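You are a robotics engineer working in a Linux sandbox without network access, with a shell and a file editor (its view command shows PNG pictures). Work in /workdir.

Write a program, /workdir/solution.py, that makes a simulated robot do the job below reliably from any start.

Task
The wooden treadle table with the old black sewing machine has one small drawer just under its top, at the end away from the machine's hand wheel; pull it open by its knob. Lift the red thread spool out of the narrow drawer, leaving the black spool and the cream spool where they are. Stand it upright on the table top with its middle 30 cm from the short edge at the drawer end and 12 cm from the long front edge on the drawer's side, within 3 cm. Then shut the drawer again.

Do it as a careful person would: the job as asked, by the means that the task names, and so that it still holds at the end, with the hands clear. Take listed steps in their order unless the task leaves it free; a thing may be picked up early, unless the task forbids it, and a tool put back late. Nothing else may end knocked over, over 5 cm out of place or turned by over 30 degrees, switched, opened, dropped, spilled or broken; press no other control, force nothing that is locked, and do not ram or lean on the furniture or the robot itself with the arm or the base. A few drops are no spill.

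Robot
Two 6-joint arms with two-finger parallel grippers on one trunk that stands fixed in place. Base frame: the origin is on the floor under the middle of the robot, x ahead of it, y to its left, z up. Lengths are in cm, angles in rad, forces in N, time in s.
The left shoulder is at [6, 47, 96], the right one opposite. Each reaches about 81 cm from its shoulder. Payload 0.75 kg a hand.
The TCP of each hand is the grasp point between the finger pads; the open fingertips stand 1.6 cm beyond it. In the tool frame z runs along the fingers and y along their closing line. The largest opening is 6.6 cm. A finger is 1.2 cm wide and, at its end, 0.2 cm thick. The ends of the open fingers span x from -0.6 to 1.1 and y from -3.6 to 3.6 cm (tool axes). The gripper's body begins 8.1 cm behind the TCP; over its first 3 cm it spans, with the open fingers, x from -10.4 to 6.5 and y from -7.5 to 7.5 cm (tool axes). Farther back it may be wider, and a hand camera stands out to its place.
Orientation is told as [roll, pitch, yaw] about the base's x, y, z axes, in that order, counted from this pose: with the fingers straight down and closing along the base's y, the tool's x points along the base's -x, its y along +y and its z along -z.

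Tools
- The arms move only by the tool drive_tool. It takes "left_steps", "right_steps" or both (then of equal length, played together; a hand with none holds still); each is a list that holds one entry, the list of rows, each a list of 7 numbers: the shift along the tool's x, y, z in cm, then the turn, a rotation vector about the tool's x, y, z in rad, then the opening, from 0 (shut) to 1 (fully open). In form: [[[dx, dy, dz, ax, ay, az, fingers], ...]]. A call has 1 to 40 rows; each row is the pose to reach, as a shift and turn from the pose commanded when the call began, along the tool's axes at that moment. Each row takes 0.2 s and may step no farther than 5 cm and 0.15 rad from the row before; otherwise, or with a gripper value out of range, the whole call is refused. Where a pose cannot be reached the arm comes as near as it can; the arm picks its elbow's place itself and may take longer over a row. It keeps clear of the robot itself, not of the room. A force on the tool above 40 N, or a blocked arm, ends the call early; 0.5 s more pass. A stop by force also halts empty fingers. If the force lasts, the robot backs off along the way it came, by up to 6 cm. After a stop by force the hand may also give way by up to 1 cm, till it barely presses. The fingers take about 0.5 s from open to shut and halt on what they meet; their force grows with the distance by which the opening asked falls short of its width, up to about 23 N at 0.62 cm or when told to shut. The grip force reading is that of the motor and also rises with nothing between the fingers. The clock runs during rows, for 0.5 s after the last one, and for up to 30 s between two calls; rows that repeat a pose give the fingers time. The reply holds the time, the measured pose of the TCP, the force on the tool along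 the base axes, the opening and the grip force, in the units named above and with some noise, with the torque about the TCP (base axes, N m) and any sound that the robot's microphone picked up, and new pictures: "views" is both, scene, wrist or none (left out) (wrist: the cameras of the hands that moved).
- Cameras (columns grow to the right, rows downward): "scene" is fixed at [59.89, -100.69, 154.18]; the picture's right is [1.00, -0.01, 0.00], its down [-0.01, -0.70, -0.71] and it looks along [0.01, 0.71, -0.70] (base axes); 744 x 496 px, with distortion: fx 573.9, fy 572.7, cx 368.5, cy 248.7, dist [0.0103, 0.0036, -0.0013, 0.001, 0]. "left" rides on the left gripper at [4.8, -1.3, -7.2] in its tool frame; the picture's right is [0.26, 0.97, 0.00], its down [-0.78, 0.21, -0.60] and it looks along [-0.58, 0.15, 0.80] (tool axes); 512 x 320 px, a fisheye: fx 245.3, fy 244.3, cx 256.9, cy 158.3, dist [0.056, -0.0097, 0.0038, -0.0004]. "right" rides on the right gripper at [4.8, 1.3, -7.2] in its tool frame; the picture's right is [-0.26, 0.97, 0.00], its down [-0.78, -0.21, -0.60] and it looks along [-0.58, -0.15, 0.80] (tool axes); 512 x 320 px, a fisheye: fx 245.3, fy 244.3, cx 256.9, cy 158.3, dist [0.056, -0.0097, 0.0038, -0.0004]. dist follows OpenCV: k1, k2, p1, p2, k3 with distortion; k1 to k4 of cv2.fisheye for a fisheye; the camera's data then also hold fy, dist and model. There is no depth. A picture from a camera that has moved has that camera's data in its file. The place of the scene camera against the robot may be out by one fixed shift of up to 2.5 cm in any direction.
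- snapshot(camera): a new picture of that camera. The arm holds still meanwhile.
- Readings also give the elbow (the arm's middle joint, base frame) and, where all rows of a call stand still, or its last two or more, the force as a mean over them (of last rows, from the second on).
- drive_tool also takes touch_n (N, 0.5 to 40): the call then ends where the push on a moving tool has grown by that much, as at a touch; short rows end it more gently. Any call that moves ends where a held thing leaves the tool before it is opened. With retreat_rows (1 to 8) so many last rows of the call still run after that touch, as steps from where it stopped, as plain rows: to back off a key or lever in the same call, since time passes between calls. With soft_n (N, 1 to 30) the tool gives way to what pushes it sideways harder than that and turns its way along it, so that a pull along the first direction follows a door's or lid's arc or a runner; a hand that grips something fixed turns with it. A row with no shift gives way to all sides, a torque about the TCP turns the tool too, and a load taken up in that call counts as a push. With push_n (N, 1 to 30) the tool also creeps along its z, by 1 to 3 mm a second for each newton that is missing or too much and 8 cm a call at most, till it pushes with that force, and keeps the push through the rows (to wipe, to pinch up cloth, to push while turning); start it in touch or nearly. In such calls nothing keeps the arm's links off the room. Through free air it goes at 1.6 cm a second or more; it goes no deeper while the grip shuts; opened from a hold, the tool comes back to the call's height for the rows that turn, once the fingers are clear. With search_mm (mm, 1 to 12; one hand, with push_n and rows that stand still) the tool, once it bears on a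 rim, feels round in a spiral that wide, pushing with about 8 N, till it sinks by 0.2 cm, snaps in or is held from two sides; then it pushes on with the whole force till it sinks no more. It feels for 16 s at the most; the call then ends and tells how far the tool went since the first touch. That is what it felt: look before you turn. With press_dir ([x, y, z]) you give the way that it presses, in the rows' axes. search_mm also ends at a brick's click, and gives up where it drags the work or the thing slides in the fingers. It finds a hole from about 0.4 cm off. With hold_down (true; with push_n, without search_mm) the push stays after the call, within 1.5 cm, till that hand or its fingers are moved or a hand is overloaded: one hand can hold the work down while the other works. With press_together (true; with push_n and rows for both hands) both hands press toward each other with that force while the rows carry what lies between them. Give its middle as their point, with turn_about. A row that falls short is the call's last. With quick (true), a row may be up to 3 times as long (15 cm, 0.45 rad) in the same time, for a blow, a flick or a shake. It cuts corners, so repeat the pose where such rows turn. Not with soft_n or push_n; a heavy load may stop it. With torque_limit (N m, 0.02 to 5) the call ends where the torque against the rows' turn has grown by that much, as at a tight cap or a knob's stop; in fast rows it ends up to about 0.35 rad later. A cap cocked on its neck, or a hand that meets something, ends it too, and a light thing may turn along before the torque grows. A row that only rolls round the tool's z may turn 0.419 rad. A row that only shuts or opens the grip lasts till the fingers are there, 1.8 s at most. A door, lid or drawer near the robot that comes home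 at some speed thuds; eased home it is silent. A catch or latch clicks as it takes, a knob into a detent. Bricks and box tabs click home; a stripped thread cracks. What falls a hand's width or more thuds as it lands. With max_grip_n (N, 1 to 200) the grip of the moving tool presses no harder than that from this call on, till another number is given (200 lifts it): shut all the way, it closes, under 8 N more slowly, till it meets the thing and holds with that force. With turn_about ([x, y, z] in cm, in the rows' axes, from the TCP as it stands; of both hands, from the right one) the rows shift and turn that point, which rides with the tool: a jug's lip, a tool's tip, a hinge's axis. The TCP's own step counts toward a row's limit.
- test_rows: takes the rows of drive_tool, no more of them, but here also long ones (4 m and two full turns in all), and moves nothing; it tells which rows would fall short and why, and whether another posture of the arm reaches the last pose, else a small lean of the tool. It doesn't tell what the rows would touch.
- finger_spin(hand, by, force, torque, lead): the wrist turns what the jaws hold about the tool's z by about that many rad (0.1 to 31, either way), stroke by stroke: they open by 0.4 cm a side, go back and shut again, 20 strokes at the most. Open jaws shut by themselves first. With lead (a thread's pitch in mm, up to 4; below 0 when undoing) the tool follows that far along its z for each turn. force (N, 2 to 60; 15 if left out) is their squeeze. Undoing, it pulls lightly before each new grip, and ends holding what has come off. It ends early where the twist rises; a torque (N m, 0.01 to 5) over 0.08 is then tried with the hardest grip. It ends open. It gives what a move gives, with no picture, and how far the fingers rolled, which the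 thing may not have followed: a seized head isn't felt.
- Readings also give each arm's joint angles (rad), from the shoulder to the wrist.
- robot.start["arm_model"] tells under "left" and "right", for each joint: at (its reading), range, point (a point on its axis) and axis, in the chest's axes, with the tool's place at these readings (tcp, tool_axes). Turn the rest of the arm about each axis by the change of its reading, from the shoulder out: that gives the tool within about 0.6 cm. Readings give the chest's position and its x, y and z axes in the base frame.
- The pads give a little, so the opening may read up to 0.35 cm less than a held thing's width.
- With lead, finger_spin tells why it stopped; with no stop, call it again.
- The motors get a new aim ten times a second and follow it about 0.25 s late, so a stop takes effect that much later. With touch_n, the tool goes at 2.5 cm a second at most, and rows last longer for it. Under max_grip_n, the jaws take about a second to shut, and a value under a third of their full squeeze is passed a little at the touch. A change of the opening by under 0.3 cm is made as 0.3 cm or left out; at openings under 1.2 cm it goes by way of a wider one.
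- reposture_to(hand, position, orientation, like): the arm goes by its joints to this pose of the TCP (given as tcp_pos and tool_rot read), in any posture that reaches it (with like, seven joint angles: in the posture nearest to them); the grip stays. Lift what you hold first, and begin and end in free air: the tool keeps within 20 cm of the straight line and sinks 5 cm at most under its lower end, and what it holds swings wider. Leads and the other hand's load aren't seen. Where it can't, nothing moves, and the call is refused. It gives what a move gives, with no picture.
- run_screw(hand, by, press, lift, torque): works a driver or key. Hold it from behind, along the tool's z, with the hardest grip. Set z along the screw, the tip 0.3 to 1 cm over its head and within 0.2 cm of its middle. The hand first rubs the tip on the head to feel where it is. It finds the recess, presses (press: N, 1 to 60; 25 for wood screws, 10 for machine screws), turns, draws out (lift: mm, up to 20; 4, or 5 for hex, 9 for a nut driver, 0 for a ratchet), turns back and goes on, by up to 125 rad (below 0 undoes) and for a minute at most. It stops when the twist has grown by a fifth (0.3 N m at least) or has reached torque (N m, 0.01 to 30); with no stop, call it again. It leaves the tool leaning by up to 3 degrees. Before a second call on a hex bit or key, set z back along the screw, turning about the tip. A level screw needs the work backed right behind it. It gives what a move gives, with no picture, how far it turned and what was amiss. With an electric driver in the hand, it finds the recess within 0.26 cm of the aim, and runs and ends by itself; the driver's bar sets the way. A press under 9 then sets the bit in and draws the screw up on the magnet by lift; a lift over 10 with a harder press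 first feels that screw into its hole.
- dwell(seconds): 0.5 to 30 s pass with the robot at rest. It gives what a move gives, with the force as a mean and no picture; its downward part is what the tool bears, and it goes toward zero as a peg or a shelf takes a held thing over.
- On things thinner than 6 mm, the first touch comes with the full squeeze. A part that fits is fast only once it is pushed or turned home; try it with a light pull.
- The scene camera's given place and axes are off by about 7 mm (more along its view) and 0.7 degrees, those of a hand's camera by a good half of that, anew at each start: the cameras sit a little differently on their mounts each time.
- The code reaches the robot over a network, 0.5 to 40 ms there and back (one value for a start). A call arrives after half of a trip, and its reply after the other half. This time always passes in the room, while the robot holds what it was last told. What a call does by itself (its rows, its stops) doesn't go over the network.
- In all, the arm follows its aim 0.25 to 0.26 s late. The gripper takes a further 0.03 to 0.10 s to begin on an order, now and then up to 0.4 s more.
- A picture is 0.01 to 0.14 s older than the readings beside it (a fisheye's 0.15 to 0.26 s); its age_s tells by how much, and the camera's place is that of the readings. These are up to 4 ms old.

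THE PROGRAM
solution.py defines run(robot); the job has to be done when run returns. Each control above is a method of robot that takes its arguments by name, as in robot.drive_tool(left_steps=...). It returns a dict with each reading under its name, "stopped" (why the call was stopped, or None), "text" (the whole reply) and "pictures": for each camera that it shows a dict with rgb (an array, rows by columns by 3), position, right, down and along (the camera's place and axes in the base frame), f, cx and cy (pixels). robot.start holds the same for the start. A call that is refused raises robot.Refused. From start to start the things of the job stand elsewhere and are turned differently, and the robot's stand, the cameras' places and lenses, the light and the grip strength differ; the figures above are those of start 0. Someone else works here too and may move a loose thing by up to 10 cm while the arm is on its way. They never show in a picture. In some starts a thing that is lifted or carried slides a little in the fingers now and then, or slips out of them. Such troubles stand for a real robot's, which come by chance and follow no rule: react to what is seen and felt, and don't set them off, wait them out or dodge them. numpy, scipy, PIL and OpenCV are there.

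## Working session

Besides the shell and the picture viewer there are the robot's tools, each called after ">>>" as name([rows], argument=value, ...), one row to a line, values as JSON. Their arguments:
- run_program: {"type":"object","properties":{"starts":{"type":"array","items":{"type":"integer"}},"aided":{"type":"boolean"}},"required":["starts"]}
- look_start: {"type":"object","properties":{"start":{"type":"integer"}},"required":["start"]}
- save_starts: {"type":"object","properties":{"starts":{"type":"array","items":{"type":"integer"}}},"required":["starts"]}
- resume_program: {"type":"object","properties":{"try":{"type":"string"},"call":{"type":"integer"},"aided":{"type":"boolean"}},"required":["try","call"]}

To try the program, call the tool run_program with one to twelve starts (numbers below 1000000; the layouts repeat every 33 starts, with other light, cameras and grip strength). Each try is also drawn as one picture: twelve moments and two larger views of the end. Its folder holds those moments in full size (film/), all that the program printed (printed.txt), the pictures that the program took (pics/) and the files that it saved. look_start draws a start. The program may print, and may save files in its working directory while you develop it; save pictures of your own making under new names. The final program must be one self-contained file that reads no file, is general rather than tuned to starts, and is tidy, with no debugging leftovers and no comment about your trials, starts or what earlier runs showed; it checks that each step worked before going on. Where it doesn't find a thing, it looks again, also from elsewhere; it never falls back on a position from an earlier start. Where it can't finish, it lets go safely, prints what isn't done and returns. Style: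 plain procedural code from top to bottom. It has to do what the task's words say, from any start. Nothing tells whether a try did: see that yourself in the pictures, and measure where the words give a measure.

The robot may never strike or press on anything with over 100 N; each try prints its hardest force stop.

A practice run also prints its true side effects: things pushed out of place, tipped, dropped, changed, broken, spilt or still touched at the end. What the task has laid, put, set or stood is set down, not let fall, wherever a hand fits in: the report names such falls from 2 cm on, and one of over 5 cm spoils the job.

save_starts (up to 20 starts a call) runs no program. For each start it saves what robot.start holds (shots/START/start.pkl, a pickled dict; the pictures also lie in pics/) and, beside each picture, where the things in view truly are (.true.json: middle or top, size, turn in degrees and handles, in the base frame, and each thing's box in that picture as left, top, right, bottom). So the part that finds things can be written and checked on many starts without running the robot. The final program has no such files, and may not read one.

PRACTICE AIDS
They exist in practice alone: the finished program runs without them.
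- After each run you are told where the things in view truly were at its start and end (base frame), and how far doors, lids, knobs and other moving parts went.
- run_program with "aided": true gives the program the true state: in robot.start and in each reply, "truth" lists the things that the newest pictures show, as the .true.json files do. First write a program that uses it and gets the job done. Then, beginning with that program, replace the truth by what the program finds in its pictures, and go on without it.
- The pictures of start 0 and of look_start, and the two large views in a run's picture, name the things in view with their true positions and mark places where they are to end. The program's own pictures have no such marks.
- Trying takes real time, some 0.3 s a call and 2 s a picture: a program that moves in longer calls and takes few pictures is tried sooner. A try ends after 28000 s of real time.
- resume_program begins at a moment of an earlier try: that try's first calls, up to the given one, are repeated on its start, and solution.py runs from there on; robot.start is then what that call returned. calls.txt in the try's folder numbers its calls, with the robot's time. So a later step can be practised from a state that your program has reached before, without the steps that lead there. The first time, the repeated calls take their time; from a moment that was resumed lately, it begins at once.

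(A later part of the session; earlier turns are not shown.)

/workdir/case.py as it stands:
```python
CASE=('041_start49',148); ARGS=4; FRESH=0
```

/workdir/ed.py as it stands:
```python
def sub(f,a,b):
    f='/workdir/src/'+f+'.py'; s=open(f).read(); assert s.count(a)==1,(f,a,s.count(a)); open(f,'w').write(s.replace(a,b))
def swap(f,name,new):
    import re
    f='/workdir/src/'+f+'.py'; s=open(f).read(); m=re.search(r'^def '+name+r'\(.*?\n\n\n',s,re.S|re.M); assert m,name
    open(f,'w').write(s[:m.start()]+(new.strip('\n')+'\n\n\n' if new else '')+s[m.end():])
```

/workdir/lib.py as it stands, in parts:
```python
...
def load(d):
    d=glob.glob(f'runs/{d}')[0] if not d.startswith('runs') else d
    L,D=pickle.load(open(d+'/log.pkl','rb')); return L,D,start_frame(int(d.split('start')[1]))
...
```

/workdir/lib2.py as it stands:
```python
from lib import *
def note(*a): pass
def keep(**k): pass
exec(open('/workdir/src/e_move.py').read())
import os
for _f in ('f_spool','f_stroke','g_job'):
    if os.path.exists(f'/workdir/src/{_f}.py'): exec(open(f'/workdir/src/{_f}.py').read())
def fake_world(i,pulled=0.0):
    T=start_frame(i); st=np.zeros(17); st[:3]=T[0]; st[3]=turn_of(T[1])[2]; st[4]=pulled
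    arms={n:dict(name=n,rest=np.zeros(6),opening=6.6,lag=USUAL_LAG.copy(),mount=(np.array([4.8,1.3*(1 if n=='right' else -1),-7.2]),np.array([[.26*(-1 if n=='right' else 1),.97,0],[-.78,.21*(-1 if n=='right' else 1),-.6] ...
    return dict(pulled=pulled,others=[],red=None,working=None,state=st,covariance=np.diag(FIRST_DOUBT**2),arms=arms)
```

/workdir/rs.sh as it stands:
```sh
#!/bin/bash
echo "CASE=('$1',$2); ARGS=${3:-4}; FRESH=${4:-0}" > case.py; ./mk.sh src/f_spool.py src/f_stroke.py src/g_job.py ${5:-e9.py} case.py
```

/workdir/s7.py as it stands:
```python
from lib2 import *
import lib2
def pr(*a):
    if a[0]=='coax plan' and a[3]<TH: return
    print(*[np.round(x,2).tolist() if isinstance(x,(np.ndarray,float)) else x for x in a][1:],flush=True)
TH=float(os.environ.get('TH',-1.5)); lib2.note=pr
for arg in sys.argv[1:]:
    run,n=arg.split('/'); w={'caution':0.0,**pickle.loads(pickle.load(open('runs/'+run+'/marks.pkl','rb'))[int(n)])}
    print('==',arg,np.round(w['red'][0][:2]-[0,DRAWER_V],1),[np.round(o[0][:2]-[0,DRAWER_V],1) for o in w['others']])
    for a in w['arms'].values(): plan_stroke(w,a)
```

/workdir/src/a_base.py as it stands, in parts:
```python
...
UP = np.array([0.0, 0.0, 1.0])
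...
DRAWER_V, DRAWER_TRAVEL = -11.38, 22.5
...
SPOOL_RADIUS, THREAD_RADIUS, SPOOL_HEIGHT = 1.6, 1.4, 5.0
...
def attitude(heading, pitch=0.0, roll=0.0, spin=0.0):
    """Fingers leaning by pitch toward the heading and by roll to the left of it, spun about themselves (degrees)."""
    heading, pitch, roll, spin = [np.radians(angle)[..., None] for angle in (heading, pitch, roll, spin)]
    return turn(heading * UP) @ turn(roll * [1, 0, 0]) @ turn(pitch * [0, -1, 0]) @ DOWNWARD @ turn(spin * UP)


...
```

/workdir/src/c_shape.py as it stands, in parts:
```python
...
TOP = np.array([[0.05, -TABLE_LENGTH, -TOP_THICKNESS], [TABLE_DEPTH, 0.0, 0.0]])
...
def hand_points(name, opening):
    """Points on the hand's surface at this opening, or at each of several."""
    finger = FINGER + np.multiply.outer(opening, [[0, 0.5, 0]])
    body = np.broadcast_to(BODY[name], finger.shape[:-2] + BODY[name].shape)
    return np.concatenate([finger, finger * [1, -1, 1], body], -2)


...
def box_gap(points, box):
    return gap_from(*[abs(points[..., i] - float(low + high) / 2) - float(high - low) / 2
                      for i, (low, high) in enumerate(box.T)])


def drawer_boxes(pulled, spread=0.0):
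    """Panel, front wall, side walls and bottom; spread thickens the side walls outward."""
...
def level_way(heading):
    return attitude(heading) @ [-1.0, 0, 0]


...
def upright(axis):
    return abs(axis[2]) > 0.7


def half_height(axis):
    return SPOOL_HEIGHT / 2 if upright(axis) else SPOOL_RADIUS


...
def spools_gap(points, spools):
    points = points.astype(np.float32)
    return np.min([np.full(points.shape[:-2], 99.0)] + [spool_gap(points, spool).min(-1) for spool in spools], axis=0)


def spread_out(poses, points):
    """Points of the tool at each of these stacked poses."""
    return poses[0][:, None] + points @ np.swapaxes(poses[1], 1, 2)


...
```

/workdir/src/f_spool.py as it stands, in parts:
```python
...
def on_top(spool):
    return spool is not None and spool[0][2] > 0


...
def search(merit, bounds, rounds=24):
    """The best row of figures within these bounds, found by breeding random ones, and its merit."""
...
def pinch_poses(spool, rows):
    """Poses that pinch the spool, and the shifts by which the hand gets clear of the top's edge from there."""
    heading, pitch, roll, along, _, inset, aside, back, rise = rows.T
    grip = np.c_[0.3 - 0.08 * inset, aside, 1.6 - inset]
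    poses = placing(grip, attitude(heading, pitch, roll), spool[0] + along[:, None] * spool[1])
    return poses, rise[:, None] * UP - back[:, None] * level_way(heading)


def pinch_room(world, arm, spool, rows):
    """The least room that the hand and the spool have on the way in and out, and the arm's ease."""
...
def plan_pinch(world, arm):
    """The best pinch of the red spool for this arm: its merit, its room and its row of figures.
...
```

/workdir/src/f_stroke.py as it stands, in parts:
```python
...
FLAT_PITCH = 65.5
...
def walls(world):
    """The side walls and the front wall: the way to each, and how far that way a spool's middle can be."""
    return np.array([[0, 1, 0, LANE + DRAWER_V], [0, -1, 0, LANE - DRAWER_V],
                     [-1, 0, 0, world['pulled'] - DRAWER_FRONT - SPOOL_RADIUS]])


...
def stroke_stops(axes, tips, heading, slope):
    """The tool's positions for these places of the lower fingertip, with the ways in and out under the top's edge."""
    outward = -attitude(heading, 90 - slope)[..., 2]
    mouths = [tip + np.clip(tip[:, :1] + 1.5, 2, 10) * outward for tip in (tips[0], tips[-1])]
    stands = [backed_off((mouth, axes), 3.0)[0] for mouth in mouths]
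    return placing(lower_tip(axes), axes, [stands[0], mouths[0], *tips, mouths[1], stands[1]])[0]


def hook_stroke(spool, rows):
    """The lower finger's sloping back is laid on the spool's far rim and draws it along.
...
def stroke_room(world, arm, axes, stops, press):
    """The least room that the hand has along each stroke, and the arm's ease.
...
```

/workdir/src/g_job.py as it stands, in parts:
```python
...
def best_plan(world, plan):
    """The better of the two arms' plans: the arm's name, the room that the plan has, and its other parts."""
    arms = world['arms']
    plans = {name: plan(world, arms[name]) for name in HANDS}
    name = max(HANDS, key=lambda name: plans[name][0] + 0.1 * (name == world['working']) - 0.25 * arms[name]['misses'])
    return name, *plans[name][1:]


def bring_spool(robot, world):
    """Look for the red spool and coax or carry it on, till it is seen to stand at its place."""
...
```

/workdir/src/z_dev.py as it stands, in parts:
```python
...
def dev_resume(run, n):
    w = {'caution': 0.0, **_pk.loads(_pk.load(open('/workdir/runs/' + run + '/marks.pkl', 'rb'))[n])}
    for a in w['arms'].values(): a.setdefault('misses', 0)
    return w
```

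```bash
cd /workdir && for r in 043_start82 043_start52 043_start74; do echo $r; grep "slid\|knob\|look" runs/$r/notes.txt | tail -22 | cut -c1-170; done
```

```text
043_start82
[330] knob 2.15 [0.06, 0.0, -0.03, 0.0, -0.0, -0.01]
[331]   slid 0.8 0.36 2.15 [-10.6, -18.4, 18.1] 
[332]   slid 11.79 11.47 2.15 [-14.1, -16.9, 17.0] 
[333]   slid 12.09 11.82 2.15 [-14.8, -16.8, 16.8] 
[334]   slid 12.39 12.03 2.15 [-15.2, -15.9, 16.8] 
[335]   slid 12.69 12.24 2.15 [-13.9, -17.4, 16.7] 
[336]   slid 12.99 12.66 2.15 [-15.1, -17.5, 16.5] 
[341] look right x [-0.01, 0.04, -0.07, 0.08, 0.16, -0.01, 0.03] share 0.67 sd [0.21, 0.07, 0.1] pulled 9.96 chi 0.2
[341] slide plan right 0.0 (40, 0, 0.93)
[341] slide plan right 0.0 (40, 0, 0.93)
[344] look right x [0.07, -0.08, -0.01, -0.09, -0.03, -0.02, 0.06] share 0.63 sd [0.19, 0.1, 0.1] pulled 10.02 chi 0.24
[348] at knob [0.1, -0.25, -0.05, 0.0, 0.01, -0.02]
[349] knob 2.11 [-0.02, -0.03, -0.08, 0.01, 0.0, -0.01]
[350]   slid 0.8 0.74 2.11 [-11.7, -19.1, 13.4] 
[351]   slid 8.88 8.71 2.11 [-15.0, -20.4, 14.1] 
[352]   slid 9.18 9.03 2.11 [-14.6, -21.4, 13.6] 
[353]   slid 9.48 9.38 2.11 [-14.7, -22.5, 13.0] 
[354]   slid 9.78 9.63 2.11 [-13.7, -18.6, 13.2] 
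[355]   slid 10.08 9.72 2.11 [-15.2, -19.0, 13.5] 
[360] look right x [0.32, -0.02, 0.05, -0.0, -0.17, -0.1, 0.05] share 0.64 sd [0.15, 0.1, 0.1] pulled 0.05 chi 1.67
[362] look right x [-0.09, 0.02, -0.02, 0.0, -0.12, -0.17, 0.1] share 0.95 sd [0.1, 0.18, 0.16] pulled 0.15 chi 1.44
[364] look right x [-0.08, 0.11, 0.07, 0.21, -0.16, 0.4, 0.01] share 0.83 sd [0.07, 0.15, 0.2] pulled 0.16 chi 0.9
043_start52
[115]   slid 0.8 0.68 2.11 [-7.7, -11.2, 14.2] 
[116]   slid 11.45 11.35 2.11 [-9.9, -12.5, 14.1] 
[117]   slid 11.75 11.62 2.11 [-10.4, -12.1, 12.7] 
[118]   slid 12.05 11.9 2.11 [-10.1, -11.3, 14.0] 
[119]   slid 12.35 12.2 2.11 [-10.7, -11.3, 14.2] 
[120]   slid 12.65 12.47 2.11 [-10.4, -12.4, 13.4] 
[125] look right x [0.01, 0.09, -0.03, 0.09, 0.16, -0.25, 0.05] share 0.69 sd [0.21, 0.08, 0.1] pulled 10.12 chi 0.53
[125] slide plan right 0.0 (40, 0, 0.93)
[125] slide plan right 0.0 (40, 0, 0.93)
[128] look right x [0.04, -0.03, 0.07, -0.01, -0.03, 0.09, 0.03] share 0.76 sd [0.2, 0.11, 0.11] pulled 10.15 chi 0.17
[130] at knob [0.09, -0.04, 0.04, 0.0, -0.0, 0.01]
[131] knob 2.13 [0.11, -0.04, -0.0, -0.0, -0.0, 0.0]
[132]   slid 0.8 0.69 2.13 [-8.5, -12.3, 10.2] 
[133]   slid 9.06 8.95 2.13 [-10.5, -15.7, 11.5] 
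[134]   slid 9.36 9.29 2.13 [-9.7, -12.9, 11.3] 
[135]   slid 9.66 9.65 2.13 [-11.0, -14.6, 11.5] 
[136]   slid 9.96 9.89 2.13 [-10.7, -16.8, 12.4] 
[137]   slid 10.26 10.07 2.13 [-13.0, -17.9, 14.8] 
[138]   slid 10.56 10.19 2.05 [-17.4, -21.9, 16.4] 
[143] look right x [0.04, 0.04, 0.12, -0.06, 0.15, 0.07, 0.01] share 0.61 sd [0.17, 0.11, 0.13] pulled 0.01 chi 0.42
[145] look right x [-0.03, 0.08, -0.01, 0.15, -0.2, 0.03, 0.06] share 0.98 sd [0.11, 0.18, 0.16] pulled 0.07 chi 0.69
[147] look right x [0.05, -0.03, -0.01, -0.34, 0.06, 0.21, -0.0] share 0.85 sd [0.07, 0.15, 0.2] pulled 0.06 chi 0.64
043_start74
[232]   slid 0.8 0.52 2.1 [-11.2, 9.8, 11.3] 
[233]   slid 16.35 16.08 2.02 [-17.1, 12.2, 12.2] 
[234]   slid 16.65 16.33 1.99 [-11.8, 12.9, 12.5] 
[235]   slid 16.95 16.63 1.99 [-14.5, 13.7, 11.4] 
[236]   slid 17.25 17.05 1.99 [-17.2, 12.8, 10.8] 
[241] look left x [0.11, -0.06, -0.1, -0.06, 0.0, 0.02, 0.14] share 0.7 sd [0.17, 0.08, 0.06] pulled 5.29 chi 0.64
[241] slide plan left 0.0 (50, 0, 1.3)
[241] slide plan left 0.0 (50, 0, 1.3)
[243] look left x [0.05, 0.12, 0.22, -0.12, 0.1, 0.33, 0.0] share 0.8 sd [0.16, 0.1, 0.11] pulled 5.29 chi 1.43
[245] at knob [0.17, -0.04, 0.12, -0.0, -0.0, 0.0]
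[246] knob 1.93 [0.13, -0.1, 0.04, 0.0, 0.0, 0.0]
[247]   slid 0.8 0.49 1.93 [-11.5, 14.6, 13.0] 
[248]   slid 4.4 3.97 1.93 [-11.9, 13.1, 13.1] 
[249]   slid 4.7 4.28 1.93 [-12.1, 14.5, 14.1] 
[250]   slid 5.0 4.53 1.93 [-12.8, 13.8, 12.7] 
[251]   slid 5.3 5.03 1.93 [-13.0, 15.7, 13.7] 
[252]   slid 5.6 5.23 1.9 [-12.8, 14.9, 13.0] 
[253]   slid 5.9 5.42 1.9 [-19.7, 19.8, 20.0] 
[254]   slid 6.2 5.49 1.88 [-1.8, -0.5, 2.8] stopped in row 4 (left hand): the force on the tool passed i
[259] look left x [-0.04, 0.09, 0.17, 0.03, 0.46, -0.05, -0.0] share 0.79 sd [0.15, 0.1, 0.12] pulled -0.0 chi 1.53
[261] look left x [-0.15, -0.03, -0.14, 0.42, 0.22, -0.19, 0.03] share 0.97 sd [0.08, 0.17, 0.19] pulled 0.03 chi 1.11
[263] look left x [0.09, 0.03, 0.04, -0.07, -0.16, 0.01, 0.01] share 0.84 sd [0.07, 0.17, 0.2] pulled 0.04 chi 0.24
```

```bash
cd /workdir && PYTHONPATH=. python3 -c "
from ed import sub
sub('e_move','done[-1] > length - 0.4)','done[-1] > length - 0.15)')" && grep "standing\|coax\|mark" runs/043_start55/notes.txt | cut -c1-200 | head -14
```

```text
[68] standing [-10.03, -12.95, 54.31, 0.15] [6.12, -9.18, 42.43, 39.39] [1.91, -12.87, 38.64, -5.29]
[68] mark
[68] coax plan left 8 -2.23 room -0.81 ease 0.65 worth 0.36 end [-1.87, 2.21] [-4.41, 52.37, -90.0, 0.93, 0.56, 45.0, 4.33, 7.99]
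[68] coax plan left 8 -2.17 room -0.78 ease 0.75 worth 0.31 end [-1.83, 2.84] [-10.87, 37.16, 90.0, 0.78, 0.6, 45.0, 6.25, 7.97]
[68] coax plan left 9 -3.16 room -0.27 ease 0.39 worth -1.67 end [5.34, 2.97] [-7.88, 56.7, -93.65, 1.04, 0.28, 0.77, 0.69, 7.23, -6.2]
[68] coax plan left 9 -2.12 room -0.34 ease 0.4 worth -0.51 end [5.19, 2.97] [-11.11, 55.4, 88.29, 1.24, 0.55, 0.92, 0.71, 16.35, 0.31]
[68] coax plan right 8 -2.72 room -0.8 ease 0.34 worth -0.05 end [-1.09, 1.71] [19.35, 56.26, -90.0, 0.38, 0.36, 6.54, -15.49, 7.22]
[68] coax plan right 8 -2.74 room -0.81 ease 0.35 worth -0.07 end [-1.78, 1.8] [19.36, 59.92, 90.0, 0.7, 0.49, 11.09, -16.45, 7.91]
[68] coax plan right 9 -1.59 room -0.36 ease 0.46 worth 0.1 end [5.24, 2.97] [8.53, 55.05, -90.05, 1.26, 0.81, 0.87, 0.63, 12.07, -2.45]
[68] coax plan right 9 -1.58 room -0.34 ease 0.41 worth -0.04 end [5.06, 2.97] [6.37, 56.43, 90.03, 1.12, 0.91, 1.05, 0.62, 12.93, 0.6]
[68] coax choice right -0.34 0.59 [6.37, 56.43, 90.03, 1.12, 0.91, 1.05, 0.62, 12.93, 0.6]
[76] standing [-10.11, -12.96, 41.67, -1.28] [6.09, -9.29, 36.38, 38.71] [1.92, -12.87, 58.67, -5.7]
[76] mark
[76] coax plan left 8 -2.25 room -0.82 ease 0.68 worth 0.36 end [-1.82, 2.21] [-6.68, 52.54, -90.0, 0.9, 0.57, 45.0, 5.82, 7.92]
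```

```bash
cd /workdir && grep -n "length - 0.15" src/e_move.py && cat > s12.py <<'E'
from lib2 import *
run,n=sys.argv[1].split('/'); w={'caution':0.0,**pickle.loads(pickle.load(open('runs/'+run+'/marks.pkl','rb'))[int(n)])}
red=w['red']; wall=walls(w)[0]; kind=partial(roll_stroke,wall,np.array([-1.,0,0]))
for name,arm in w['arms'].items():
  for side in (-1,1):
    b=[(-45,45),(35,85),(90*side-60,90*side+60),(1.1,1.8),(0,1.8),(0.5,1.8),(0.15,0.8),(0,40),(-30,30)]
    def merit(rows):
        axes,stops,press,end,worth=kind(red,rows); room,ease=stroke_room(w,arm,axes,stops,press)
        return np.minimum(room,ease-0.3)+0.3*np.minimum(worth+0.3,0)
    row,v=search(merit,b,90)
    axes,stops,press,end,worth=kind(red,row[None]); room,ease=stroke_room(w,arm,axes,stops,press)
    print(name,side,round(v,2),room,ease,worth,row)
E
python3 s12.py 043_start55/68
```

```text
344:        halted = done[-1] - done[-3] < 0.25 or (done[-1] - done[-2] < 0.15 and done[-1] > length - 0.15)
left -1 -0.51 [-0.35] [-0.05] [-0.85] [ -5.39  55.2  -93.53   1.25   0.46   0.5    0.8   23.29  -6.45]
left 1 -0.41 [-0.41] [-0.11] [-0.3] [-5.46 54.64 80.84  1.49  0.31  0.5   0.55 25.59 -5.76]
right -1 -0.28 [-0.28] [0.3] [-0.3] [  1.94  55.76 -88.93   1.1    0.3    0.5    0.8   17.34 -22.43]
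right 1 -0.24 [-0.24] [0.17] [-0.3] [ 0.59 55.57 90.    1.1   0.23  0.55  0.8  11.98 -4.01]
```

```bash
cd /workdir && cp -r src src_bak7b && cat > p12.py <<'E'
from ed import sub
sub('f_stroke','''    Like roll_stroke it returns the tool's axes, its stops, the way to press, the spool's end and the stroke's worth.
    """
    heading, pitch, spin, over, lift, slope, veer, length = rows.T
    axes, dip = attitude(heading, pitch, 0, spin), over * np.tan(np.radians(FLAT_PITCH - pitch))
    touch = spool[0] + (SPOOL_RADIUS + over)[:, None] * level_way(heading) + np.outer(SPOOL_HEIGHT / 2 - dip, UP)
''','''    Each kind of stroke returns the tool's axes, its stops, the way to press, the spool after it and its worth.
    """
    heading, pitch, spin, over, lift, slope, veer, length = rows.T
    axes, way, dip = attitude(heading, pitch, 0, spin), level_way(heading), over * np.tan(np.radians(FLAT_PITCH - pitch))
    rim = SPOOL_RADIUS * way if upright(spool[1]) else np.outer(np.clip(3 * way @ spool[1], -1, 1), SPOOL_HEIGHT / 2 * spool[1])
    touch = spool[0] + rim + over[:, None] * way + np.outer(half_height(spool[1]) - dip, UP)
''')
sub('f_stroke','''    return axes, stroke_stops(axes, tips, heading, slope), -0.45 * UP, spool[0] + drag, worth
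''','''    return axes, stroke_stops(axes, tips, heading, slope), -0.45 * UP, (spool[0] + drag, spool[1]), worth


def tilt_stroke(spool, rows):
    """The lower fingertip is set on the spool's near rim and tips it toward the hand like a book."""
    heading, pitch, spin, over, lift, slope, veer = rows.T
    axes, way = attitude(heading, pitch, 0, spin), level_way(heading + veer)
    foot = spool[0] - SPOOL_RADIUS * way - SPOOL_HEIGHT / 2 * UP
    tips = [foot + (over * np.cos(tilt) - SPOOL_HEIGHT * np.sin(tilt))[:, None] * way
            + np.outer(over * np.sin(tilt) + SPOOL_HEIGHT * np.cos(tilt), UP) for tilt in (0, 0.35, 0.7)]
    tips = [tips[0] + np.outer(lift, UP), *tips, tips[2] - way + 0.7 * UP]
    lying = foot - SPOOL_HEIGHT / 2 * way + SPOOL_RADIUS * UP, -way
    return axes, stroke_stops(axes, tips, heading, slope), -0.3 * UP, lying, 3 * over + lift - (veer / 30)**2 - 2
''')
sub('f_stroke','0.85 * toward, end, worth','0.85 * toward, (end, UP), worth')
sub('f_stroke','''    """The best stroke for this arm: its merit, its room, its gain, its kind and its row of figures."""
''','''    """The best stroke for this arm: its merit, its room, its gain, its kind and its row of figures.

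    The spool is tipped over only where nothing else has been found.
    """
''')
sub('f_stroke','''    for wall in walls(world):
        ways =''','''    if upright(red[1]) and world['dead ends'] > 1:
        tilt = [(0.3, 0.8), (0.1, 0.5), (3, 45), (-20, 20)]
        choices += [(tilt_stroke, [(-30, 30), (50, FLAT_PITCH), (spin, spin), *tilt]) for spin in (-90, 90)]
    for wall in walls(world) if upright(red[1]) else ():
        ways =''')
sub('f_stroke','''            axes, stops, press, end, worth = kind(red, rows)
''','''            axes, stops, press, (end, _), worth = kind(red, rows)
''')
sub('f_stroke','''        axes, stops, press, end, worth = kind(red, row[None])
''','''        axes, stops, press, (end, _), worth = kind(red, row[None])
''')
sub('f_stroke','''        world['red'], world['caution'] = (kind(world['red'], row[None])[3][0], UP), world['caution'] / 2
''','''        world['red'] = tuple(part.ravel() for part in kind(world['red'], row[None])[3])
        world['caution'] /= 2
''')
sub('g_job','''    wanted_room, dead_ends = 0.3, 0
''','''    wanted_room = 0.3
''')
sub('g_job',"(-1)**dead_ends","(-1)**world['dead ends']")
sub('g_job','''        in_drawer = upright(axis) and not on_top(red)
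        name, room, row = (None, -1, None) if in_drawer and middle[0] > 1.5 else best_plan(world, plan_pinch)
''','''        in_drawer = not on_top(red)
        name, room, row = (None, -1, None) if in_drawer and middle[0] > 1.5 else best_plan(world, plan_pinch)
''')
sub('g_job','''            dead_ends, world['caution'] = dead_ends + 1, 0.0
            if dead_ends > 3:
''','''            world['dead ends'], world['caution'] = world['dead ends'] + 1, 0.0
            if world['dead ends'] > 5:
''')
sub('g_job',"'caution': 0.0,\n","'caution': 0.0, 'dead ends': 0,\n")
sub('z_dev',"w = {'caution': 0.0,","w = {'caution': 0.0, 'dead ends': 0,")
E
PYTHONPATH=. python3 p12.py && sed -i "s/w={'caution':0.0,\*\*/w={'caution':0.0,'dead ends':0,**/; s/    print('==',arg/    w['dead ends']=int(os.environ.get('DE',0))\n    print('==',arg/" s7.py && DE=2 TH=-3 python3 s7.py 043_start55/68
```

```text
== 043_start55/68 [6.1 2.2] [array([-10. ,  -1.6]), array([ 1.9, -1.5])]
left 8 -2.23 room -0.81 ease 0.65 worth 0.36 end [-1.87, 2.21] [-4.41, 52.37, -90.0, 0.93, 0.56, 45.0, 4.33, 7.99]
left 8 -2.17 room -0.78 ease 0.75 worth 0.31 end [-1.83, 2.84] [-10.87, 37.16, 90.0, 0.78, 0.6, 45.0, 6.25, 7.97]
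left 7 0.2 room -0.15 ease 0.39 worth 0.46 end [2.02, 1.96] [-2.45, 60.93, -90.0, 0.8, 0.1, 4.98, 5.82]
left 7 0.56 room -0.08 ease 0.4 worth 0.47 end [2.02, 2.13] [-4.45, 61.77, 90.0, 0.8, 0.1, 4.18, 5.47]
left 9 -2.12 room -0.34 ease 0.4 worth -0.51 end [5.19, 2.97] [-11.11, 55.4, 88.29, 1.24, 0.55, 0.92, 0.71, 16.35, 0.31]
right 8 -2.72 room -0.8 ease 0.34 worth -0.05 end [-1.09, 1.71] [19.35, 56.26, -90.0, 0.38, 0.36, 6.54, -15.49, 7.22]
right 8 -2.74 room -0.81 ease 0.35 worth -0.07 end [-1.78, 1.8] [19.36, 59.92, 90.0, 0.7, 0.49, 11.09, -16.45, 7.91]
right 7 0.94 room -0.0 ease 1.12 worth 0.46 end [2.02, 2.17] [10.86, 65.01, -90.0, 0.8, 0.18, 15.79, -10.49]
right 7 1.03 room -0.06 ease 0.52 worth 0.85 end [2.02, 2.35] [-0.17, 65.3, 90.0, 0.8, 0.45, 11.2, -1.94]
right 9 -1.59 room -0.36 ease 0.46 worth 0.1 end [5.24, 2.97] [8.53, 55.05, -90.05, 1.26, 0.81, 0.87, 0.63, 12.07, -2.45]
right 9 -1.58 room -0.34 ease 0.41 worth -0.04 end [5.06, 2.97] [6.37, 56.43, 90.03, 1.12, 0.91, 1.05, 0.62, 12.93, 0.6]
```

```bash
cd /workdir && cat > e10.py <<'E'
def run(robot):
    world = dev_resume(*CASE); world['dead ends'] = ARGS
    try: bring_spool(robot, world)
    except Unfinished as e: print(e)
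E
./rs.sh 043_start55 68 2 0 e10.py && python3 -c "import solution"
```

```text
(no output)
```

>>> resume_program(try="043_start55", call=68, aided=true)

```text
start 55: the program ran to its end; ended at 2606 s after 1020 calls; force stops 3, the hardest at 40 N; side effects: old spool tipped; picture: runs/044_start55/film.png
truly, at the start (base frame, cm): treadle table drawer middle [59.1, 5.9, 68.4], slid to 0.0 (shut 0.0, open 22.5); treadle table top top [75.5, -16.5, 76.0], turned -70.0 degrees
truly, at the end (base frame, cm): treadle table drawer middle [38.0, -1.8, 68.4], slid to 22.5 (shut 0.0, open 22.5); thread spool middle [47.4, 3.5, 68.2], turned 109.0 degrees; treadle table top top [75.5, -16.5, 76.0], turned -70.0 degrees; thread spool middle [49.8, -0.3, 69.2], turned -110.0 degrees; thread spool middle [36.2, -4.4, 69.2], turned -88.0 degrees
truly, parts that move: treadle table drawer slides from 0 (shut) to 225 (open) mm: 0 at the start, 0 to 225 on the way, 225 at the end
the red spool did not get to its place
```

```bash
cd /workdir && grep "red in\|coax choice\|stranger\|pinched\|pinch plan\|TRUE\|red again\|mark" runs/044_start55/notes.txt | cut -c1-210 | head -70
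```

```text
[8] red in drawer [6.12, -9.1, -6.8, 0.0, 0.0, 1.0, 38.08, 39.09] [6.03, -9.15, -6.8, 0.0, 0.0, 1.0, 42.7, 40.36]
[8] mark
[8] coax choice right 0.01 4.08 [-0.7, 62.5, 90.0, 0.8, 0.12, 17.85, 0.22]
[27] TRUE beside tip [6.88, -8.84, -0.68] low [5.24, -8.84, -3.86]
[29] TRUE pressed tip [7.07, -8.84, -0.56] low [5.47, -8.83, -3.76]
[31] TRUE dragged [1.94, -12.87, -6.8, 0.0, -90.0] tip [5.67, -9.14, -0.64] low [4.07, -9.1, -3.84]
[33] TRUE dragged [4.37, -9.39, -6.5, 15.0, 76.0] tip [4.37, -9.21, -0.59] low [2.81, -9.17, -3.81]
[36] TRUE out [1.94, -12.87, -6.8, 0.0, -90.0] tip [-1.44, -9.34, 1.44] low [-3.12, -9.31, -1.72]
[45] red in drawer [4.42, -8.42, -6.8, 0.0, 0.0, 1.0, 4.89, 18.2] [2.03, -9.52, -7.7, 1.0, 0.0, 0.0, 76.51, 45.85]
[45] mark
[45] coax choice right 0.02 3.06 [8.56, 61.93, -90.0, 0.87, 0.59, 17.27, -13.38, 2.74]
[47] red again [2.1, -9.36, -7.7, 0.07, 0.16, 26.45, 0.83]
[49] red again [2.1, -9.62, -7.7, -0.0, -0.26, 13.66, 0.6]
[62] TRUE beside [2.19, -9.56, -7.7, 90.0, 109.0] tip [7.05, -8.97, -2.31] low [5.38, -9.22, -5.47]
[64] TRUE pressed [2.19, -9.56, -7.7, 90.0, 109.0] tip [7.36, -9.25, -3.04] low [5.73, -9.49, -6.21]
[66] TRUE dragged [2.19, -9.56, -7.8, 90.0, 109.0] tip [6.22, -9.09, -2.96] low [4.6, -9.32, -6.15]
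[68] TRUE dragged [2.19, -9.56, -7.8, 90.0, 109.0] tip [4.8, -8.86, -2.95] low [3.18, -9.1, -6.13]
[71] TRUE out [2.18, -13.07, -6.8, 0.0, -97.0] tip [-1.04, -9.77, 1.79] low [-2.69, -10.02, -1.38]
[79] red in drawer [3.77, -9.55, -6.8, 0.0, 0.0, 1.0, 7.63, 29.99] [2.03, -9.53, -7.7, 1.0, -0.02, 0.0, 93.64, 46.59]
[79] mark
[79] coax choice right 0.02 3.06 [8.34, 62.0, -90.0, 0.9, 0.6, 14.74, 1.04, 2.8]
[81] red again [2.06, -9.46, -7.7, 0.03, 0.07, 21.4, 0.83]
[83] red again [2.09, -9.61, -7.7, 0.04, -0.13, 14.68, 0.6]
[96] TRUE beside [2.19, -9.56, -7.8, 90.0, 109.0] tip [7.0, -9.25, -2.43] low [5.33, -9.5, -5.59]
[98] TRUE pressed [2.19, -9.56, -7.8, 90.0, 109.0] tip [7.34, -9.25, -2.95] low [5.71, -9.5, -6.13]
[100] TRUE dragged [2.19, -9.56, -7.8, 90.0, 109.0] tip [6.08, -9.38, -2.92] low [4.45, -9.64, -6.1]
[102] TRUE dragged [2.19, -9.56, -7.8, 90.0, 109.0] tip [4.69, -9.59, -2.93] low [3.06, -9.84, -6.11]
[105] TRUE out [2.18, -13.07, -6.8, 0.0, -96.0] tip [-1.12, -10.35, 1.68] low [-2.77, -10.6, -1.48]
[113] red in drawer [4.32, -8.22, -6.8, 0.0, 0.0, 1.0, 4.57, 16.48] [2.06, -9.43, -7.7, 1.0, 0.01, 0.0, 88.46, 44.87]
[113] mark
[113] coax choice right 0.02 3.31 [7.13, 62.0, 90.0, 0.89, 0.59, 20.91, 3.76, 2.98]
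[116] red again [2.13, -9.63, -7.7, 0.07, -0.2, 24.18, 1.0]
[118] red again [2.13, -9.72, -7.7, 0.0, -0.1, 22.6, 0.9]
[131] TRUE beside [2.81, -13.4, -6.8, 0.0, -110.0] tip [7.16, -9.38, -2.33] low [5.49, -9.59, -5.49]
[133] TRUE pressed [2.19, -9.56, -7.8, 90.0, 109.0] tip [7.37, -9.23, -2.76] low [5.75, -9.46, -5.95]
[135] TRUE dragged [2.94, -13.34, -6.8, 0.0, -115.0] tip [5.99, -9.69, -2.79] low [4.36, -9.92, -5.97]
[137] TRUE dragged [2.94, -13.34, -6.8, 0.0, -115.0] tip [4.57, -10.08, -2.78] low [2.94, -10.31, -5.95]
[140] TRUE out [2.94, -13.34, -6.8, 0.0, -115.0] tip [-1.01, -10.61, 2.09] low [-2.67, -10.81, -1.08]
[149] red in drawer [2.99, -10.31, -6.8, 0.0, 0.0, 1.0, 3.96, 25.78] [2.03, -9.58, -7.7, 1.0, -0.03, 0.0, 84.51, 47.89]
[149] mark
[149] coax choice right 0.02 3.98 [13.77, 62.0, 90.0, 0.92, 0.6, 30.68, 0.83, 3.55]
[152] red again [2.09, -9.61, -7.7, 0.06, -0.03, 19.06, 0.98]
[154] red again [2.09, -9.6, -7.7, 0.02, -0.0, 19.4, 1.0]
[167] TRUE beside [3.06, -13.6, -6.8, 0.0, -113.0] tip [7.06, -9.09, -2.34] low [5.44, -9.51, -5.5]
[169] TRUE pressed [3.12, -13.72, -6.8, 0.0, -112.0] tip [7.31, -9.07, -2.84] low [5.7, -9.48, -6.02]
[171] TRUE dragged [3.12, -13.72, -6.8, 0.0, -112.0] tip [5.73, -9.62, -2.78] low [4.14, -10.03, -5.96]
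[173] TRUE dragged [3.12, -13.72, -6.8, 0.0, -112.0] tip [4.09, -10.11, -2.71] low [2.5, -10.52, -5.9]
[176] TRUE out [3.12, -13.72, -6.8, 0.0, -112.0] tip [-0.81, -11.06, 2.28] low [-2.44, -11.44, -0.89]
[185] red in drawer [3.48, -9.77, -6.8, 0.0, 0.0, 1.0, 7.71, 29.22] [2.03, -9.58, -7.7, 1.0, -0.03, 0.0, 89.45, 48.49]
[185] mark
[185] coax choice right 0.02 4.02 [14.42, 62.0, 90.0, 0.96, 0.6, 30.36, -0.59, 3.6]
[188] red again [2.05, -9.49, -7.7, 0.02, 0.09, 18.09, 0.96]
[190] red again [2.1, -9.53, -7.7, 0.06, -0.0, 20.02, 1.0]
[203] TRUE beside [3.12, -13.72, -6.8, 0.0, -112.0] tip [7.21, -8.9, -2.23] low [5.58, -9.3, -5.39]
[205] TRUE pressed [2.19, -9.56, -7.8, 90.0, 109.0] tip [7.38, -8.9, -2.8] low [5.77, -9.26, -5.98]
[207] TRUE dragged [3.12, -13.72, -6.8, 0.0, -112.0] tip [5.68, -9.47, -2.84] low [4.07, -9.85, -6.01]
[209] TRUE dragged [3.12, -13.72, -6.8, 0.0, -112.0] tip [3.96, -9.9, -2.81] low [2.35, -10.29, -5.98]
[212] TRUE out [3.12, -13.72, -6.8, 0.0, -112.0] tip [-0.69, -10.85, 2.26] low [-2.33, -11.26, -0.9]
[221] red in drawer [3.7, -9.61, -6.8, 0.0, 0.0, 1.0, 8.74, 29.47] [2.03, -9.49, -7.7, 1.0, -0.01, 0.0, 85.22, 47.89]
[221] mark
[221] coax choice right 0.02 3.86 [14.73, 62.0, 90.0, 0.9, 0.6, 29.95, -0.64, 3.46]
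[224] red again [2.12, -9.58, -7.7, 0.09, -0.09, 19.29, 0.94]
[226] red again [2.1, -9.65, -7.7, 0.02, -0.1, 19.75, 1.0]
[239] TRUE beside [3.12, -13.72, -6.8, 0.0, -112.0] tip [7.03, -9.09, -2.46] low [5.4, -9.53, -5.62]
[241] TRUE pressed [2.19, -9.56, -7.8, 90.0, 109.0] tip [7.3, -8.84, -2.79] low [5.72, -9.32, -5.97]
[243] TRUE dragged [2.19, -9.56, -7.8, 90.0, 109.0] tip [5.78, -9.45, -2.73] low [4.22, -9.93, -5.92]
[245] TRUE dragged [3.05, -13.91, -6.8, 0.0, -109.0] tip [4.06, -9.93, -2.75] low [2.49, -10.4, -5.94]
[248] TRUE out [3.05, -13.91, -6.8, 0.0, -109.0] tip [-0.67, -11.06, 2.51] low [-2.28, -11.46, -0.66]
[257] red in drawer [3.47, -9.78, -6.8, 0.0, 0.0, 1.0, 3.67, 30.15] [2.03, -9.55, -7.7, 1.0, -0.01, 0.0, 86.95, 47.85]
[257] mark
```

```bash
cd /workdir && cat > s12.py <<'E'
from lib2 import *
run,n=sys.argv[1].split('/'); w={'caution':0.0,**pickle.loads(pickle.load(open('runs/'+run+'/marks.pkl','rb'))[int(n)])}
red=w['red']; print(red,w['others'])
for name,arm in w['arms'].items():
 for p in (58,54,50,46):
  for side in (-1,1):
    b=[(-45,45),(p,p),(90*side,90*side),(0.3,1.2),(0.05,0.6),(3,45),(-28,28),(2,2)]
    def merit(rows):
        axes,stops,press,end,worth=hook_stroke(red,rows); room,ease=stroke_room(w,arm,axes,stops,press)
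        return np.minimum(room,ease-0.3)+0.05*worth
    row,v=search(merit,b,30)
    axes,stops,press,end,worth=hook_stroke(red,row[None]); room,ease=stroke_room(w,arm,axes,stops,press)
    local=hand_points(name,6.6); pts=local@axes[0].T+stops[2,0]; pts3=local@axes[0].T+stops[3,0]
    print(name,side,round(v,2),room,ease,row,'top %.2f'%box_gap(pts,TOP+[[.5],[-.5]]).min(),'other %.2f'%spools_gap(pts3[None],w['others'])[0],'walls %.2f'%min(box_gap(pts3,b).min() for b in drawer_boxes(22.5)))
E
python3 s12.py 044_start55/45
```

```text
(array([ 2.03, -9.52, -7.7 ]), array([-1., -0., -0.])) [(array([-10.67, -13.11,  -6.8 ]), array([0., 0., 1.])), (array([  1.88, -12.9 ,  -6.8 ]), array([0., 0., 1.]))]
left -1 -0.41 [-0.41] [-0.11] [ -1.96  58.   -90.     0.4    0.6   31.5    3.93   2.  ] top 0.83 other 0.60 walls -0.23
left 1 -0.21 [-0.2] [0.11] [-5.73 58.   90.    0.3   0.6   9.54  6.27  2.  ] top 0.83 other 0.18 walls -0.23
left -1 -0.49 [-0.49] [0.29] [ -3.18  54.   -90.     0.3    0.6    5.11   0.     2.  ] top 0.57 other 0.69 walls -0.21
left 1 -0.49 [-0.49] [0.34] [-5.84 54.   90.    0.3   0.6  10.64  0.    2.  ] top 0.57 other 0.27 walls -0.23
left -1 -0.77 [-0.79] [-0.02] [ -0.35  50.   -90.     1.     0.6   32.14   0.88   2.  ] top 0.17 other 0.53 walls -0.24
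left 1 -0.77 [-0.79] [0.98] [-12.51  50.    90.     1.     0.6   19.21   0.03   2.  ] top -0.08 other 0.42 walls -0.07
left -1 -0.72 [-0.74] [0.37] [ -2.89  46.   -90.     0.99   0.6   15.67   0.73   2.  ] top -0.17 other 0.65 walls -0.14
left 1 -0.72 [-0.74] [0.49] [-6.87 46.   90.    0.99  0.6  17.38  0.5   2.  ] top -0.19 other 0.23 walls 0.01
right -1 -0.21 [-0.2] [0.56] [  7.    58.   -90.     0.3    0.6   11.12   0.     2.  ] top 0.83 other 0.18 walls 0.56
right 1 -0.21 [-0.2] [0.54] [ 4.46 58.   90.    0.3   0.6  13.37  0.    2.  ] top 0.83 other -0.16 walls 0.90
right -1 -0.49 [-0.49] [0.26] [  3.06  54.   -90.     0.3    0.6   11.02  -0.     2.  ] top 0.57 other 0.43 walls 0.07
right 1 -0.49 [-0.49] [0.42] [12.6  54.   90.    0.3   0.6  22.17 -0.01  2.  ] top 0.57 other -0.75 walls 1.77
right -1 -0.77 [-0.79] [0.35] [ 14.33  50.   -90.     1.     0.6   26.95   0.25   2.  ] top -0.08 other -0.40 walls 1.22
right 1 -0.77 [-0.79] [-0.37] [19.7  50.   90.    1.    0.6  25.03  0.21  2.  ] top -0.33 other -0.89 walls 1.28
right -1 -0.72 [-0.74] [-0.31] [  7.44  46.   -90.     0.99   0.6    3.     0.59   2.  ] top -0.21 other 0.04 walls 0.51
right 1 -0.72 [-0.74] [-0.33] [ 6.33 46.   90.    0.99  0.6  32.39 -0.33  2.  ] top -0.23 other -0.60 walls 1.01
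```

```bash
cd /workdir && cat > s12.py <<'E'
from lib2 import *
run,n=sys.argv[1].split('/'); w={'caution':0.0,**pickle.loads(pickle.load(open('runs/'+run+'/marks.pkl','rb'))[int(n)])}
red=w['red']; print(red,w['others'])
for name,arm in w['arms'].items():
 for al in (1.6,2.0,2.3):
    b=[(-25,25),(0,70),(-40,40),(al,al),(3.5,5.6),(0.3,1.8),(-.3,.3),(0,7),(0.3,6)]
    def merit(rows):
        room,ease=pinch_room(w,arm,red,rows); return np.minimum(room,ease-0.3)
    row,v=search(merit,b,50)
    room,ease=pinch_room(w,arm,red,row[None]); poses,out=pinch_poses(red,row[None]); pts=spread_out(poses,hand_points(name,row[None,4]))
    print(name,round(v,2),room,ease,row,'top %.2f'%box_gap(pts,TOP+[[.5],[-.5]]).min(),'other %.2f'%spools_gap(pts,w['others'])[0],'walls %.2f'%min(box_gap(pts,b).min() for b in drawer_boxes(22.5)))
E
python3 s12.py 044_start55/45
```

```text
(array([ 2.03, -9.52, -7.7 ]), array([-1., -0., -0.])) [(array([-10.67, -13.11,  -6.8 ]), array([0., 0., 1.])), (array([  1.88, -12.9 ,  -6.8 ]), array([0., 0., 1.]))]
left -0.76 [-0.76] [-0.42] [-18.28  28.17  11.95   1.6    3.6    0.31   0.29   2.48   2.87] top -0.26 other 0.32 walls -0.23
left -0.75 [-0.75] [-0.28] [-23.13  22.97  12.14   2.     3.53   0.31   0.24   3.69   3.86] top -0.25 other 0.88 walls -0.24
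left -0.55 [-0.55] [-0.24] [ 7.42 24.04 -1.53  2.3   3.5   0.3   0.3   4.53  1.19] top -0.05 other -0.32 walls -0.19
right -0.08 [-0.08] [0.23] [-6.77 33.24 22.51  1.6   3.62  0.3   0.22  4.37  2.54] top 0.43 other -0.09 walls -0.08
right 0.04 [0.04] [0.35] [-2.97 28.79 21.01  2.    3.65  0.3   0.16  4.11  1.22] top 0.54 other 0.05 walls 0.04
right 0.15 [0.15] [1.] [-0.61 26.08 21.54  2.3   3.5   0.3  -0.    6.98  5.95] top 0.67 other 0.18 walls 0.15
```

```bash
cd /workdir && cat > p12.py <<'E'
from ed import sub
sub('f_stroke','''    axes, way, dip = attitude(heading, pitch, 0, spin), level_way(heading), over * np.tan(np.radians(FLAT_PITCH - pitch))
    rim = SPOOL_RADIUS * way if upright(spool[1]) else np.outer(np.clip(3 * way @ spool[1], -1, 1), SPOOL_HEIGHT / 2 * spool[1])
    touch = spool[0] + rim + over[:, None] * way + np.outer(half_height(spool[1]) - dip, UP)
''','''    axes, dip = attitude(heading, pitch, 0, spin), over * np.tan(np.radians(FLAT_PITCH - pitch))
    touch = spool[0] + (SPOOL_RADIUS + over)[:, None] * level_way(heading) + np.outer(SPOOL_HEIGHT / 2 - dip, UP)
''')
sub('f_stroke','(spool[0] + drag, spool[1]), worth','(spool[0] + drag, UP), worth')
sub('f_stroke',"    if upright(red[1]) and world['dead ends'] > 1:","    if world['dead ends'] > 1:")
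sub('f_stroke',"    for wall in walls(world) if upright(red[1]) else ():","    for wall in walls(world):")
sub('g_job',"in_drawer = not on_top(red)","in_drawer = upright(axis) and not on_top(red)")
sub('f_spool','''    by_side = [(-1.2, 1.6), (3.7, 5.6)]
    if upright(spool[1]):
        return [[headings, leans, (0, 0), *by_side]
''','''    if upright(spool[1]):
        return [[headings, leans, (0, 0), (-1.2, 1.6), (3.7, 5.6)]
''')
sub('f_spool','''    return ([[headings, leans, (-25, 25), *by_side] for headings in ways for leans in ((-50, -28), (-28, 40), (40, 50))]
''','''    return ([[headings, leans, (-25, 25), (-2.1, 2.1), (3.7, 5.6)]
             for headings in ways for leans in ((-50, -28), (-28, 15), (15, 40), (40, 50))]
''')
E
PYTHONPATH=. python3 p12.py && cat > s13.py <<'E'
from lib2 import *
import lib2
def pr(*a): print(*[np.round(x,2).tolist() if isinstance(x,(np.ndarray,float)) else x for x in a][1:],flush=True)
lib2.note=pr
for arg in sys.argv[1:]:
    run,n=arg.split('/'); w={'caution':0.0,'dead ends':0,**pickle.loads(pickle.load(open('runs/'+run+'/marks.pkl','rb'))[int(n)])}
    print('==',arg,np.round(w['red'][0][:2]-[0,DRAWER_V],1),w['red'][1],[np.round(o[0][:2]-[0,DRAWER_V],1) for o in w['others']])
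    for a in w['arms'].values(): print(plan_pinch(w,a))
E
python3 s13.py 044_start55/45
```

```text
== 044_start55/45 [2.  1.9] [-1. -0. -0.] [array([-10.7,  -1.7]), array([ 1.9, -1.5])]
(-inf, -1.0, None)
right -0.08 0.02 1.21 0.95 [-2.15, 27.74, 20.01, 2.1, 3.77, 0.4, 0.23, 3.61, 5.17]
(np.float64(-0.08316731271476616), np.float64(0.021645545959472656), array([-2.15, 27.74, 20.01,  2.1 ,  3.77,  0.4 ,  0.23,  3.61,  5.17]))
```

```bash
cd /workdir && sed -n '66,72p;110,116p' runs/044_start55/calls.txt | cut -c1-120; ./rs.sh 044_start55 45 0 0 e10.py && python3 -c "import solution"
```

```text
66 110.5 s snapshot
67 116.5 s drive_tool
68 116.5 s snapshot
69 121.9 s drive_tool
70 122.0 s snapshot
71 126.0 s drive_tool
72 126.0 s snapshot
110 227.3 s drive_tool
111 227.3 s snapshot
112 233.3 s drive_tool
113 233.4 s snapshot
114 260.1 s drive_tool
115 260.1 s snapshot
116 262.0 s drive_tool
```

>>> resume_program(try="044_start55", call=113, aided=true)

```text
start 55: the program ran to its end; ended at 398 s after 67 calls; force stops 1, the hardest at 40 N; side effects: none; picture: runs/045_start55/film.png
truly, at the start (base frame, cm): treadle table drawer middle [59.1, 5.9, 68.4], slid to 0.0 (shut 0.0, open 22.5); treadle table top top [75.5, -16.5, 76.0], turned -70.0 degrees
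truly, at the end (base frame, cm): treadle table drawer middle [38.0, -1.8, 68.4], slid to 22.47 (shut 0.0, open 22.5); thread spool middle [64.0, -12.3, 78.5], turned -78.0 degrees; treadle table top top [75.5, -16.5, 76.0], turned -70.0 degrees; thread spool middle [48.8, 0.3, 69.2], turned -92.0 degrees; thread spool middle [36.6, -4.2, 69.2], turned -88.0 degrees
truly, parts that move: treadle table drawer slides from 0 (shut) to 225 (open) mm: 0 at the start, 0 to 225 on the way, 224.7 at the end; old sewing machine hand wheel turns from 0 (shut) to 360 (open) degrees: -0 at the start, -0 to -0 on the way, -0 at the end
```

```bash
cd /workdir && grep -v "vantage\|path\|look" runs/045_start55/notes.txt | cut -c1-200 | head -70
```

```text
[8] standing [-10.67, -13.04, 41.74, 0.3] [1.86, -12.92, 32.87, -5.7] [4.56, -8.27, 7.94, 21.36]
[8] red in drawer [4.56, -8.27, -6.8, 0.0, 0.0, 1.0, 7.94, 21.36] [2.08, -9.55, -7.7, 1.0, -0.03, 0.0, 90.96, 44.86]
[8] mark
[8] pinch plan right -0.23 -0.06 1.07 0.93 [358.44, 27.34, 18.54, 2.09, 3.7, 0.4, 0.24, 3.62, 1.41]
[10] red again [1.95, -9.49, -7.7, -0.13, 0.06, 30.23, 1.0]
[14] red again [2.35, -9.58, -7.7, 0.4, -0.09, 24.9, 0.94]
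[15]   feel [-1.94, -10.06, -6.08] [-0.02, -0.04, -0.09] [-13.0, -14.9, 7.5] 
[16]   feel [-1.47, -10.05, -6.22] [0.05, -0.01, 0.03] [-12.7, -15.5, 7.4] 
[17]   feel [-1.0, -10.04, -6.36] [-0.04, 0.04, 0.03] [-12.6, -16.9, 8.0] 
[18]   feel [-0.53, -10.02, -6.51] [0.0, -0.13, -0.07] [-13.1, -16.4, 8.1] 
[19]   feel [-0.07, -10.01, -6.65] [-0.2, -0.14, 0.02] [6.1, 8.0, -0.9] stopped in row 3 (right hand): the force
[19] pinched 3.67
[29] standing [-10.62, -13.12, 44.76, 0.15] [2.16, -12.93, 49.1, -5.7] [4.57, -9.41, 5.81, 27.41]
[29] red in drawer [4.57, -9.41, -6.8, 0.0, 0.0, 1.0, 5.81, 27.41] [2.09, -9.71, -7.7, 1.0, -0.06, 0.0, 88.73, 46.48]
[29] mark
[29] pinch plan right -0.08 0.02 1.02 0.78 [360.28, 28.07, 18.31, 2.07, 3.71, 0.49, 0.26, 5.0, 3.74]
[31] red again [2.06, -9.65, -7.7, -0.03, 0.06, 33.28, 0.96]
[37] red again [2.39, -9.48, -7.7, 0.33, 0.17, 29.74, 1.0]
[38]   feel [-2.02, -10.2, -5.53] [0.08, -0.01, 0.05] [-12.3, -15.5, 6.9] 
[39]   feel [-1.51, -10.17, -5.83] [0.1, -0.03, -0.01] [-12.1, -14.6, 7.6] 
[40]   feel [-1.0, -10.14, -6.13] [-0.03, -0.02, 0.0] [-12.3, -15.6, 7.9] 
[41]   feel [-0.48, -10.11, -6.44] [0.1, -0.03, 0.04] [-11.4, -13.8, 7.3] 
[42]   feel [0.03, -10.08, -6.74] [-0.1, 0.07, 0.12] [-15.6, -19.1, 11.1] 
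[45] TRUE at grip [2.24, -9.68, -7.8, 90.0, 109.0] tip [0.54, -9.55, -8.11] low [0.62, -12.96, -9.19]
[46] pinched 3.04
[49] in hand [-1.53, 0.0, 2.14] [0.88, 0.0, -0.47] [-0.11, -0.04, -0.3, -0.01] 35.23 [22.85]
[49] stand plan [12.0, -30.0] [0.84, 0.27, -0.46] ease 0.73 axis [-0.0, -0.0, 1.0]
[51] carried [11.91, -30.0, 3.29] 3.04 1.0
[52] TRUE carried [12.1, -29.98, 3.3, 1.0, -78.0] tip [12.59, -29.84, 5.13] low [13.7, -33.24, 5.1]
[53] in hand [-1.65, -0.04, 1.82] [0.89, 0.0, -0.46] [-0.08, 0.01, 0.12, 0.03] 35.91 [32.41]
[53] stand plan [12.0, -30.0] [0.83, 0.27, -0.48] ease 0.65 axis [0.0, 0.0, 1.0]
[55]   feel [11.15, -30.42, 5.15] [0.03, -0.04, 0.06] [-7.4, -5.6, 5.7] 
[56]   feel [11.14, -30.39, 4.92] [-0.01, -0.12, -0.12] [-13.1, -6.5, 7.9] 
[57]   feel [11.12, -30.36, 4.69] [0.03, -0.02, 0.04] [-11.0, -8.6, 7.4] 
[58]   feel [11.11, -30.33, 4.47] [0.12, -0.03, 0.32] [-11.5, -8.2, 7.8] 
[59] TRUE set [12.25, -30.14, 2.5, 2.0, -78.0] tip [12.72, -29.87, 4.33] low [13.82, -33.28, 4.31]
[67] red on top [12.58, -30.3, 2.5, 0.0, 0.0, 1.0, 79.13, 33.22]
[67] mark
```

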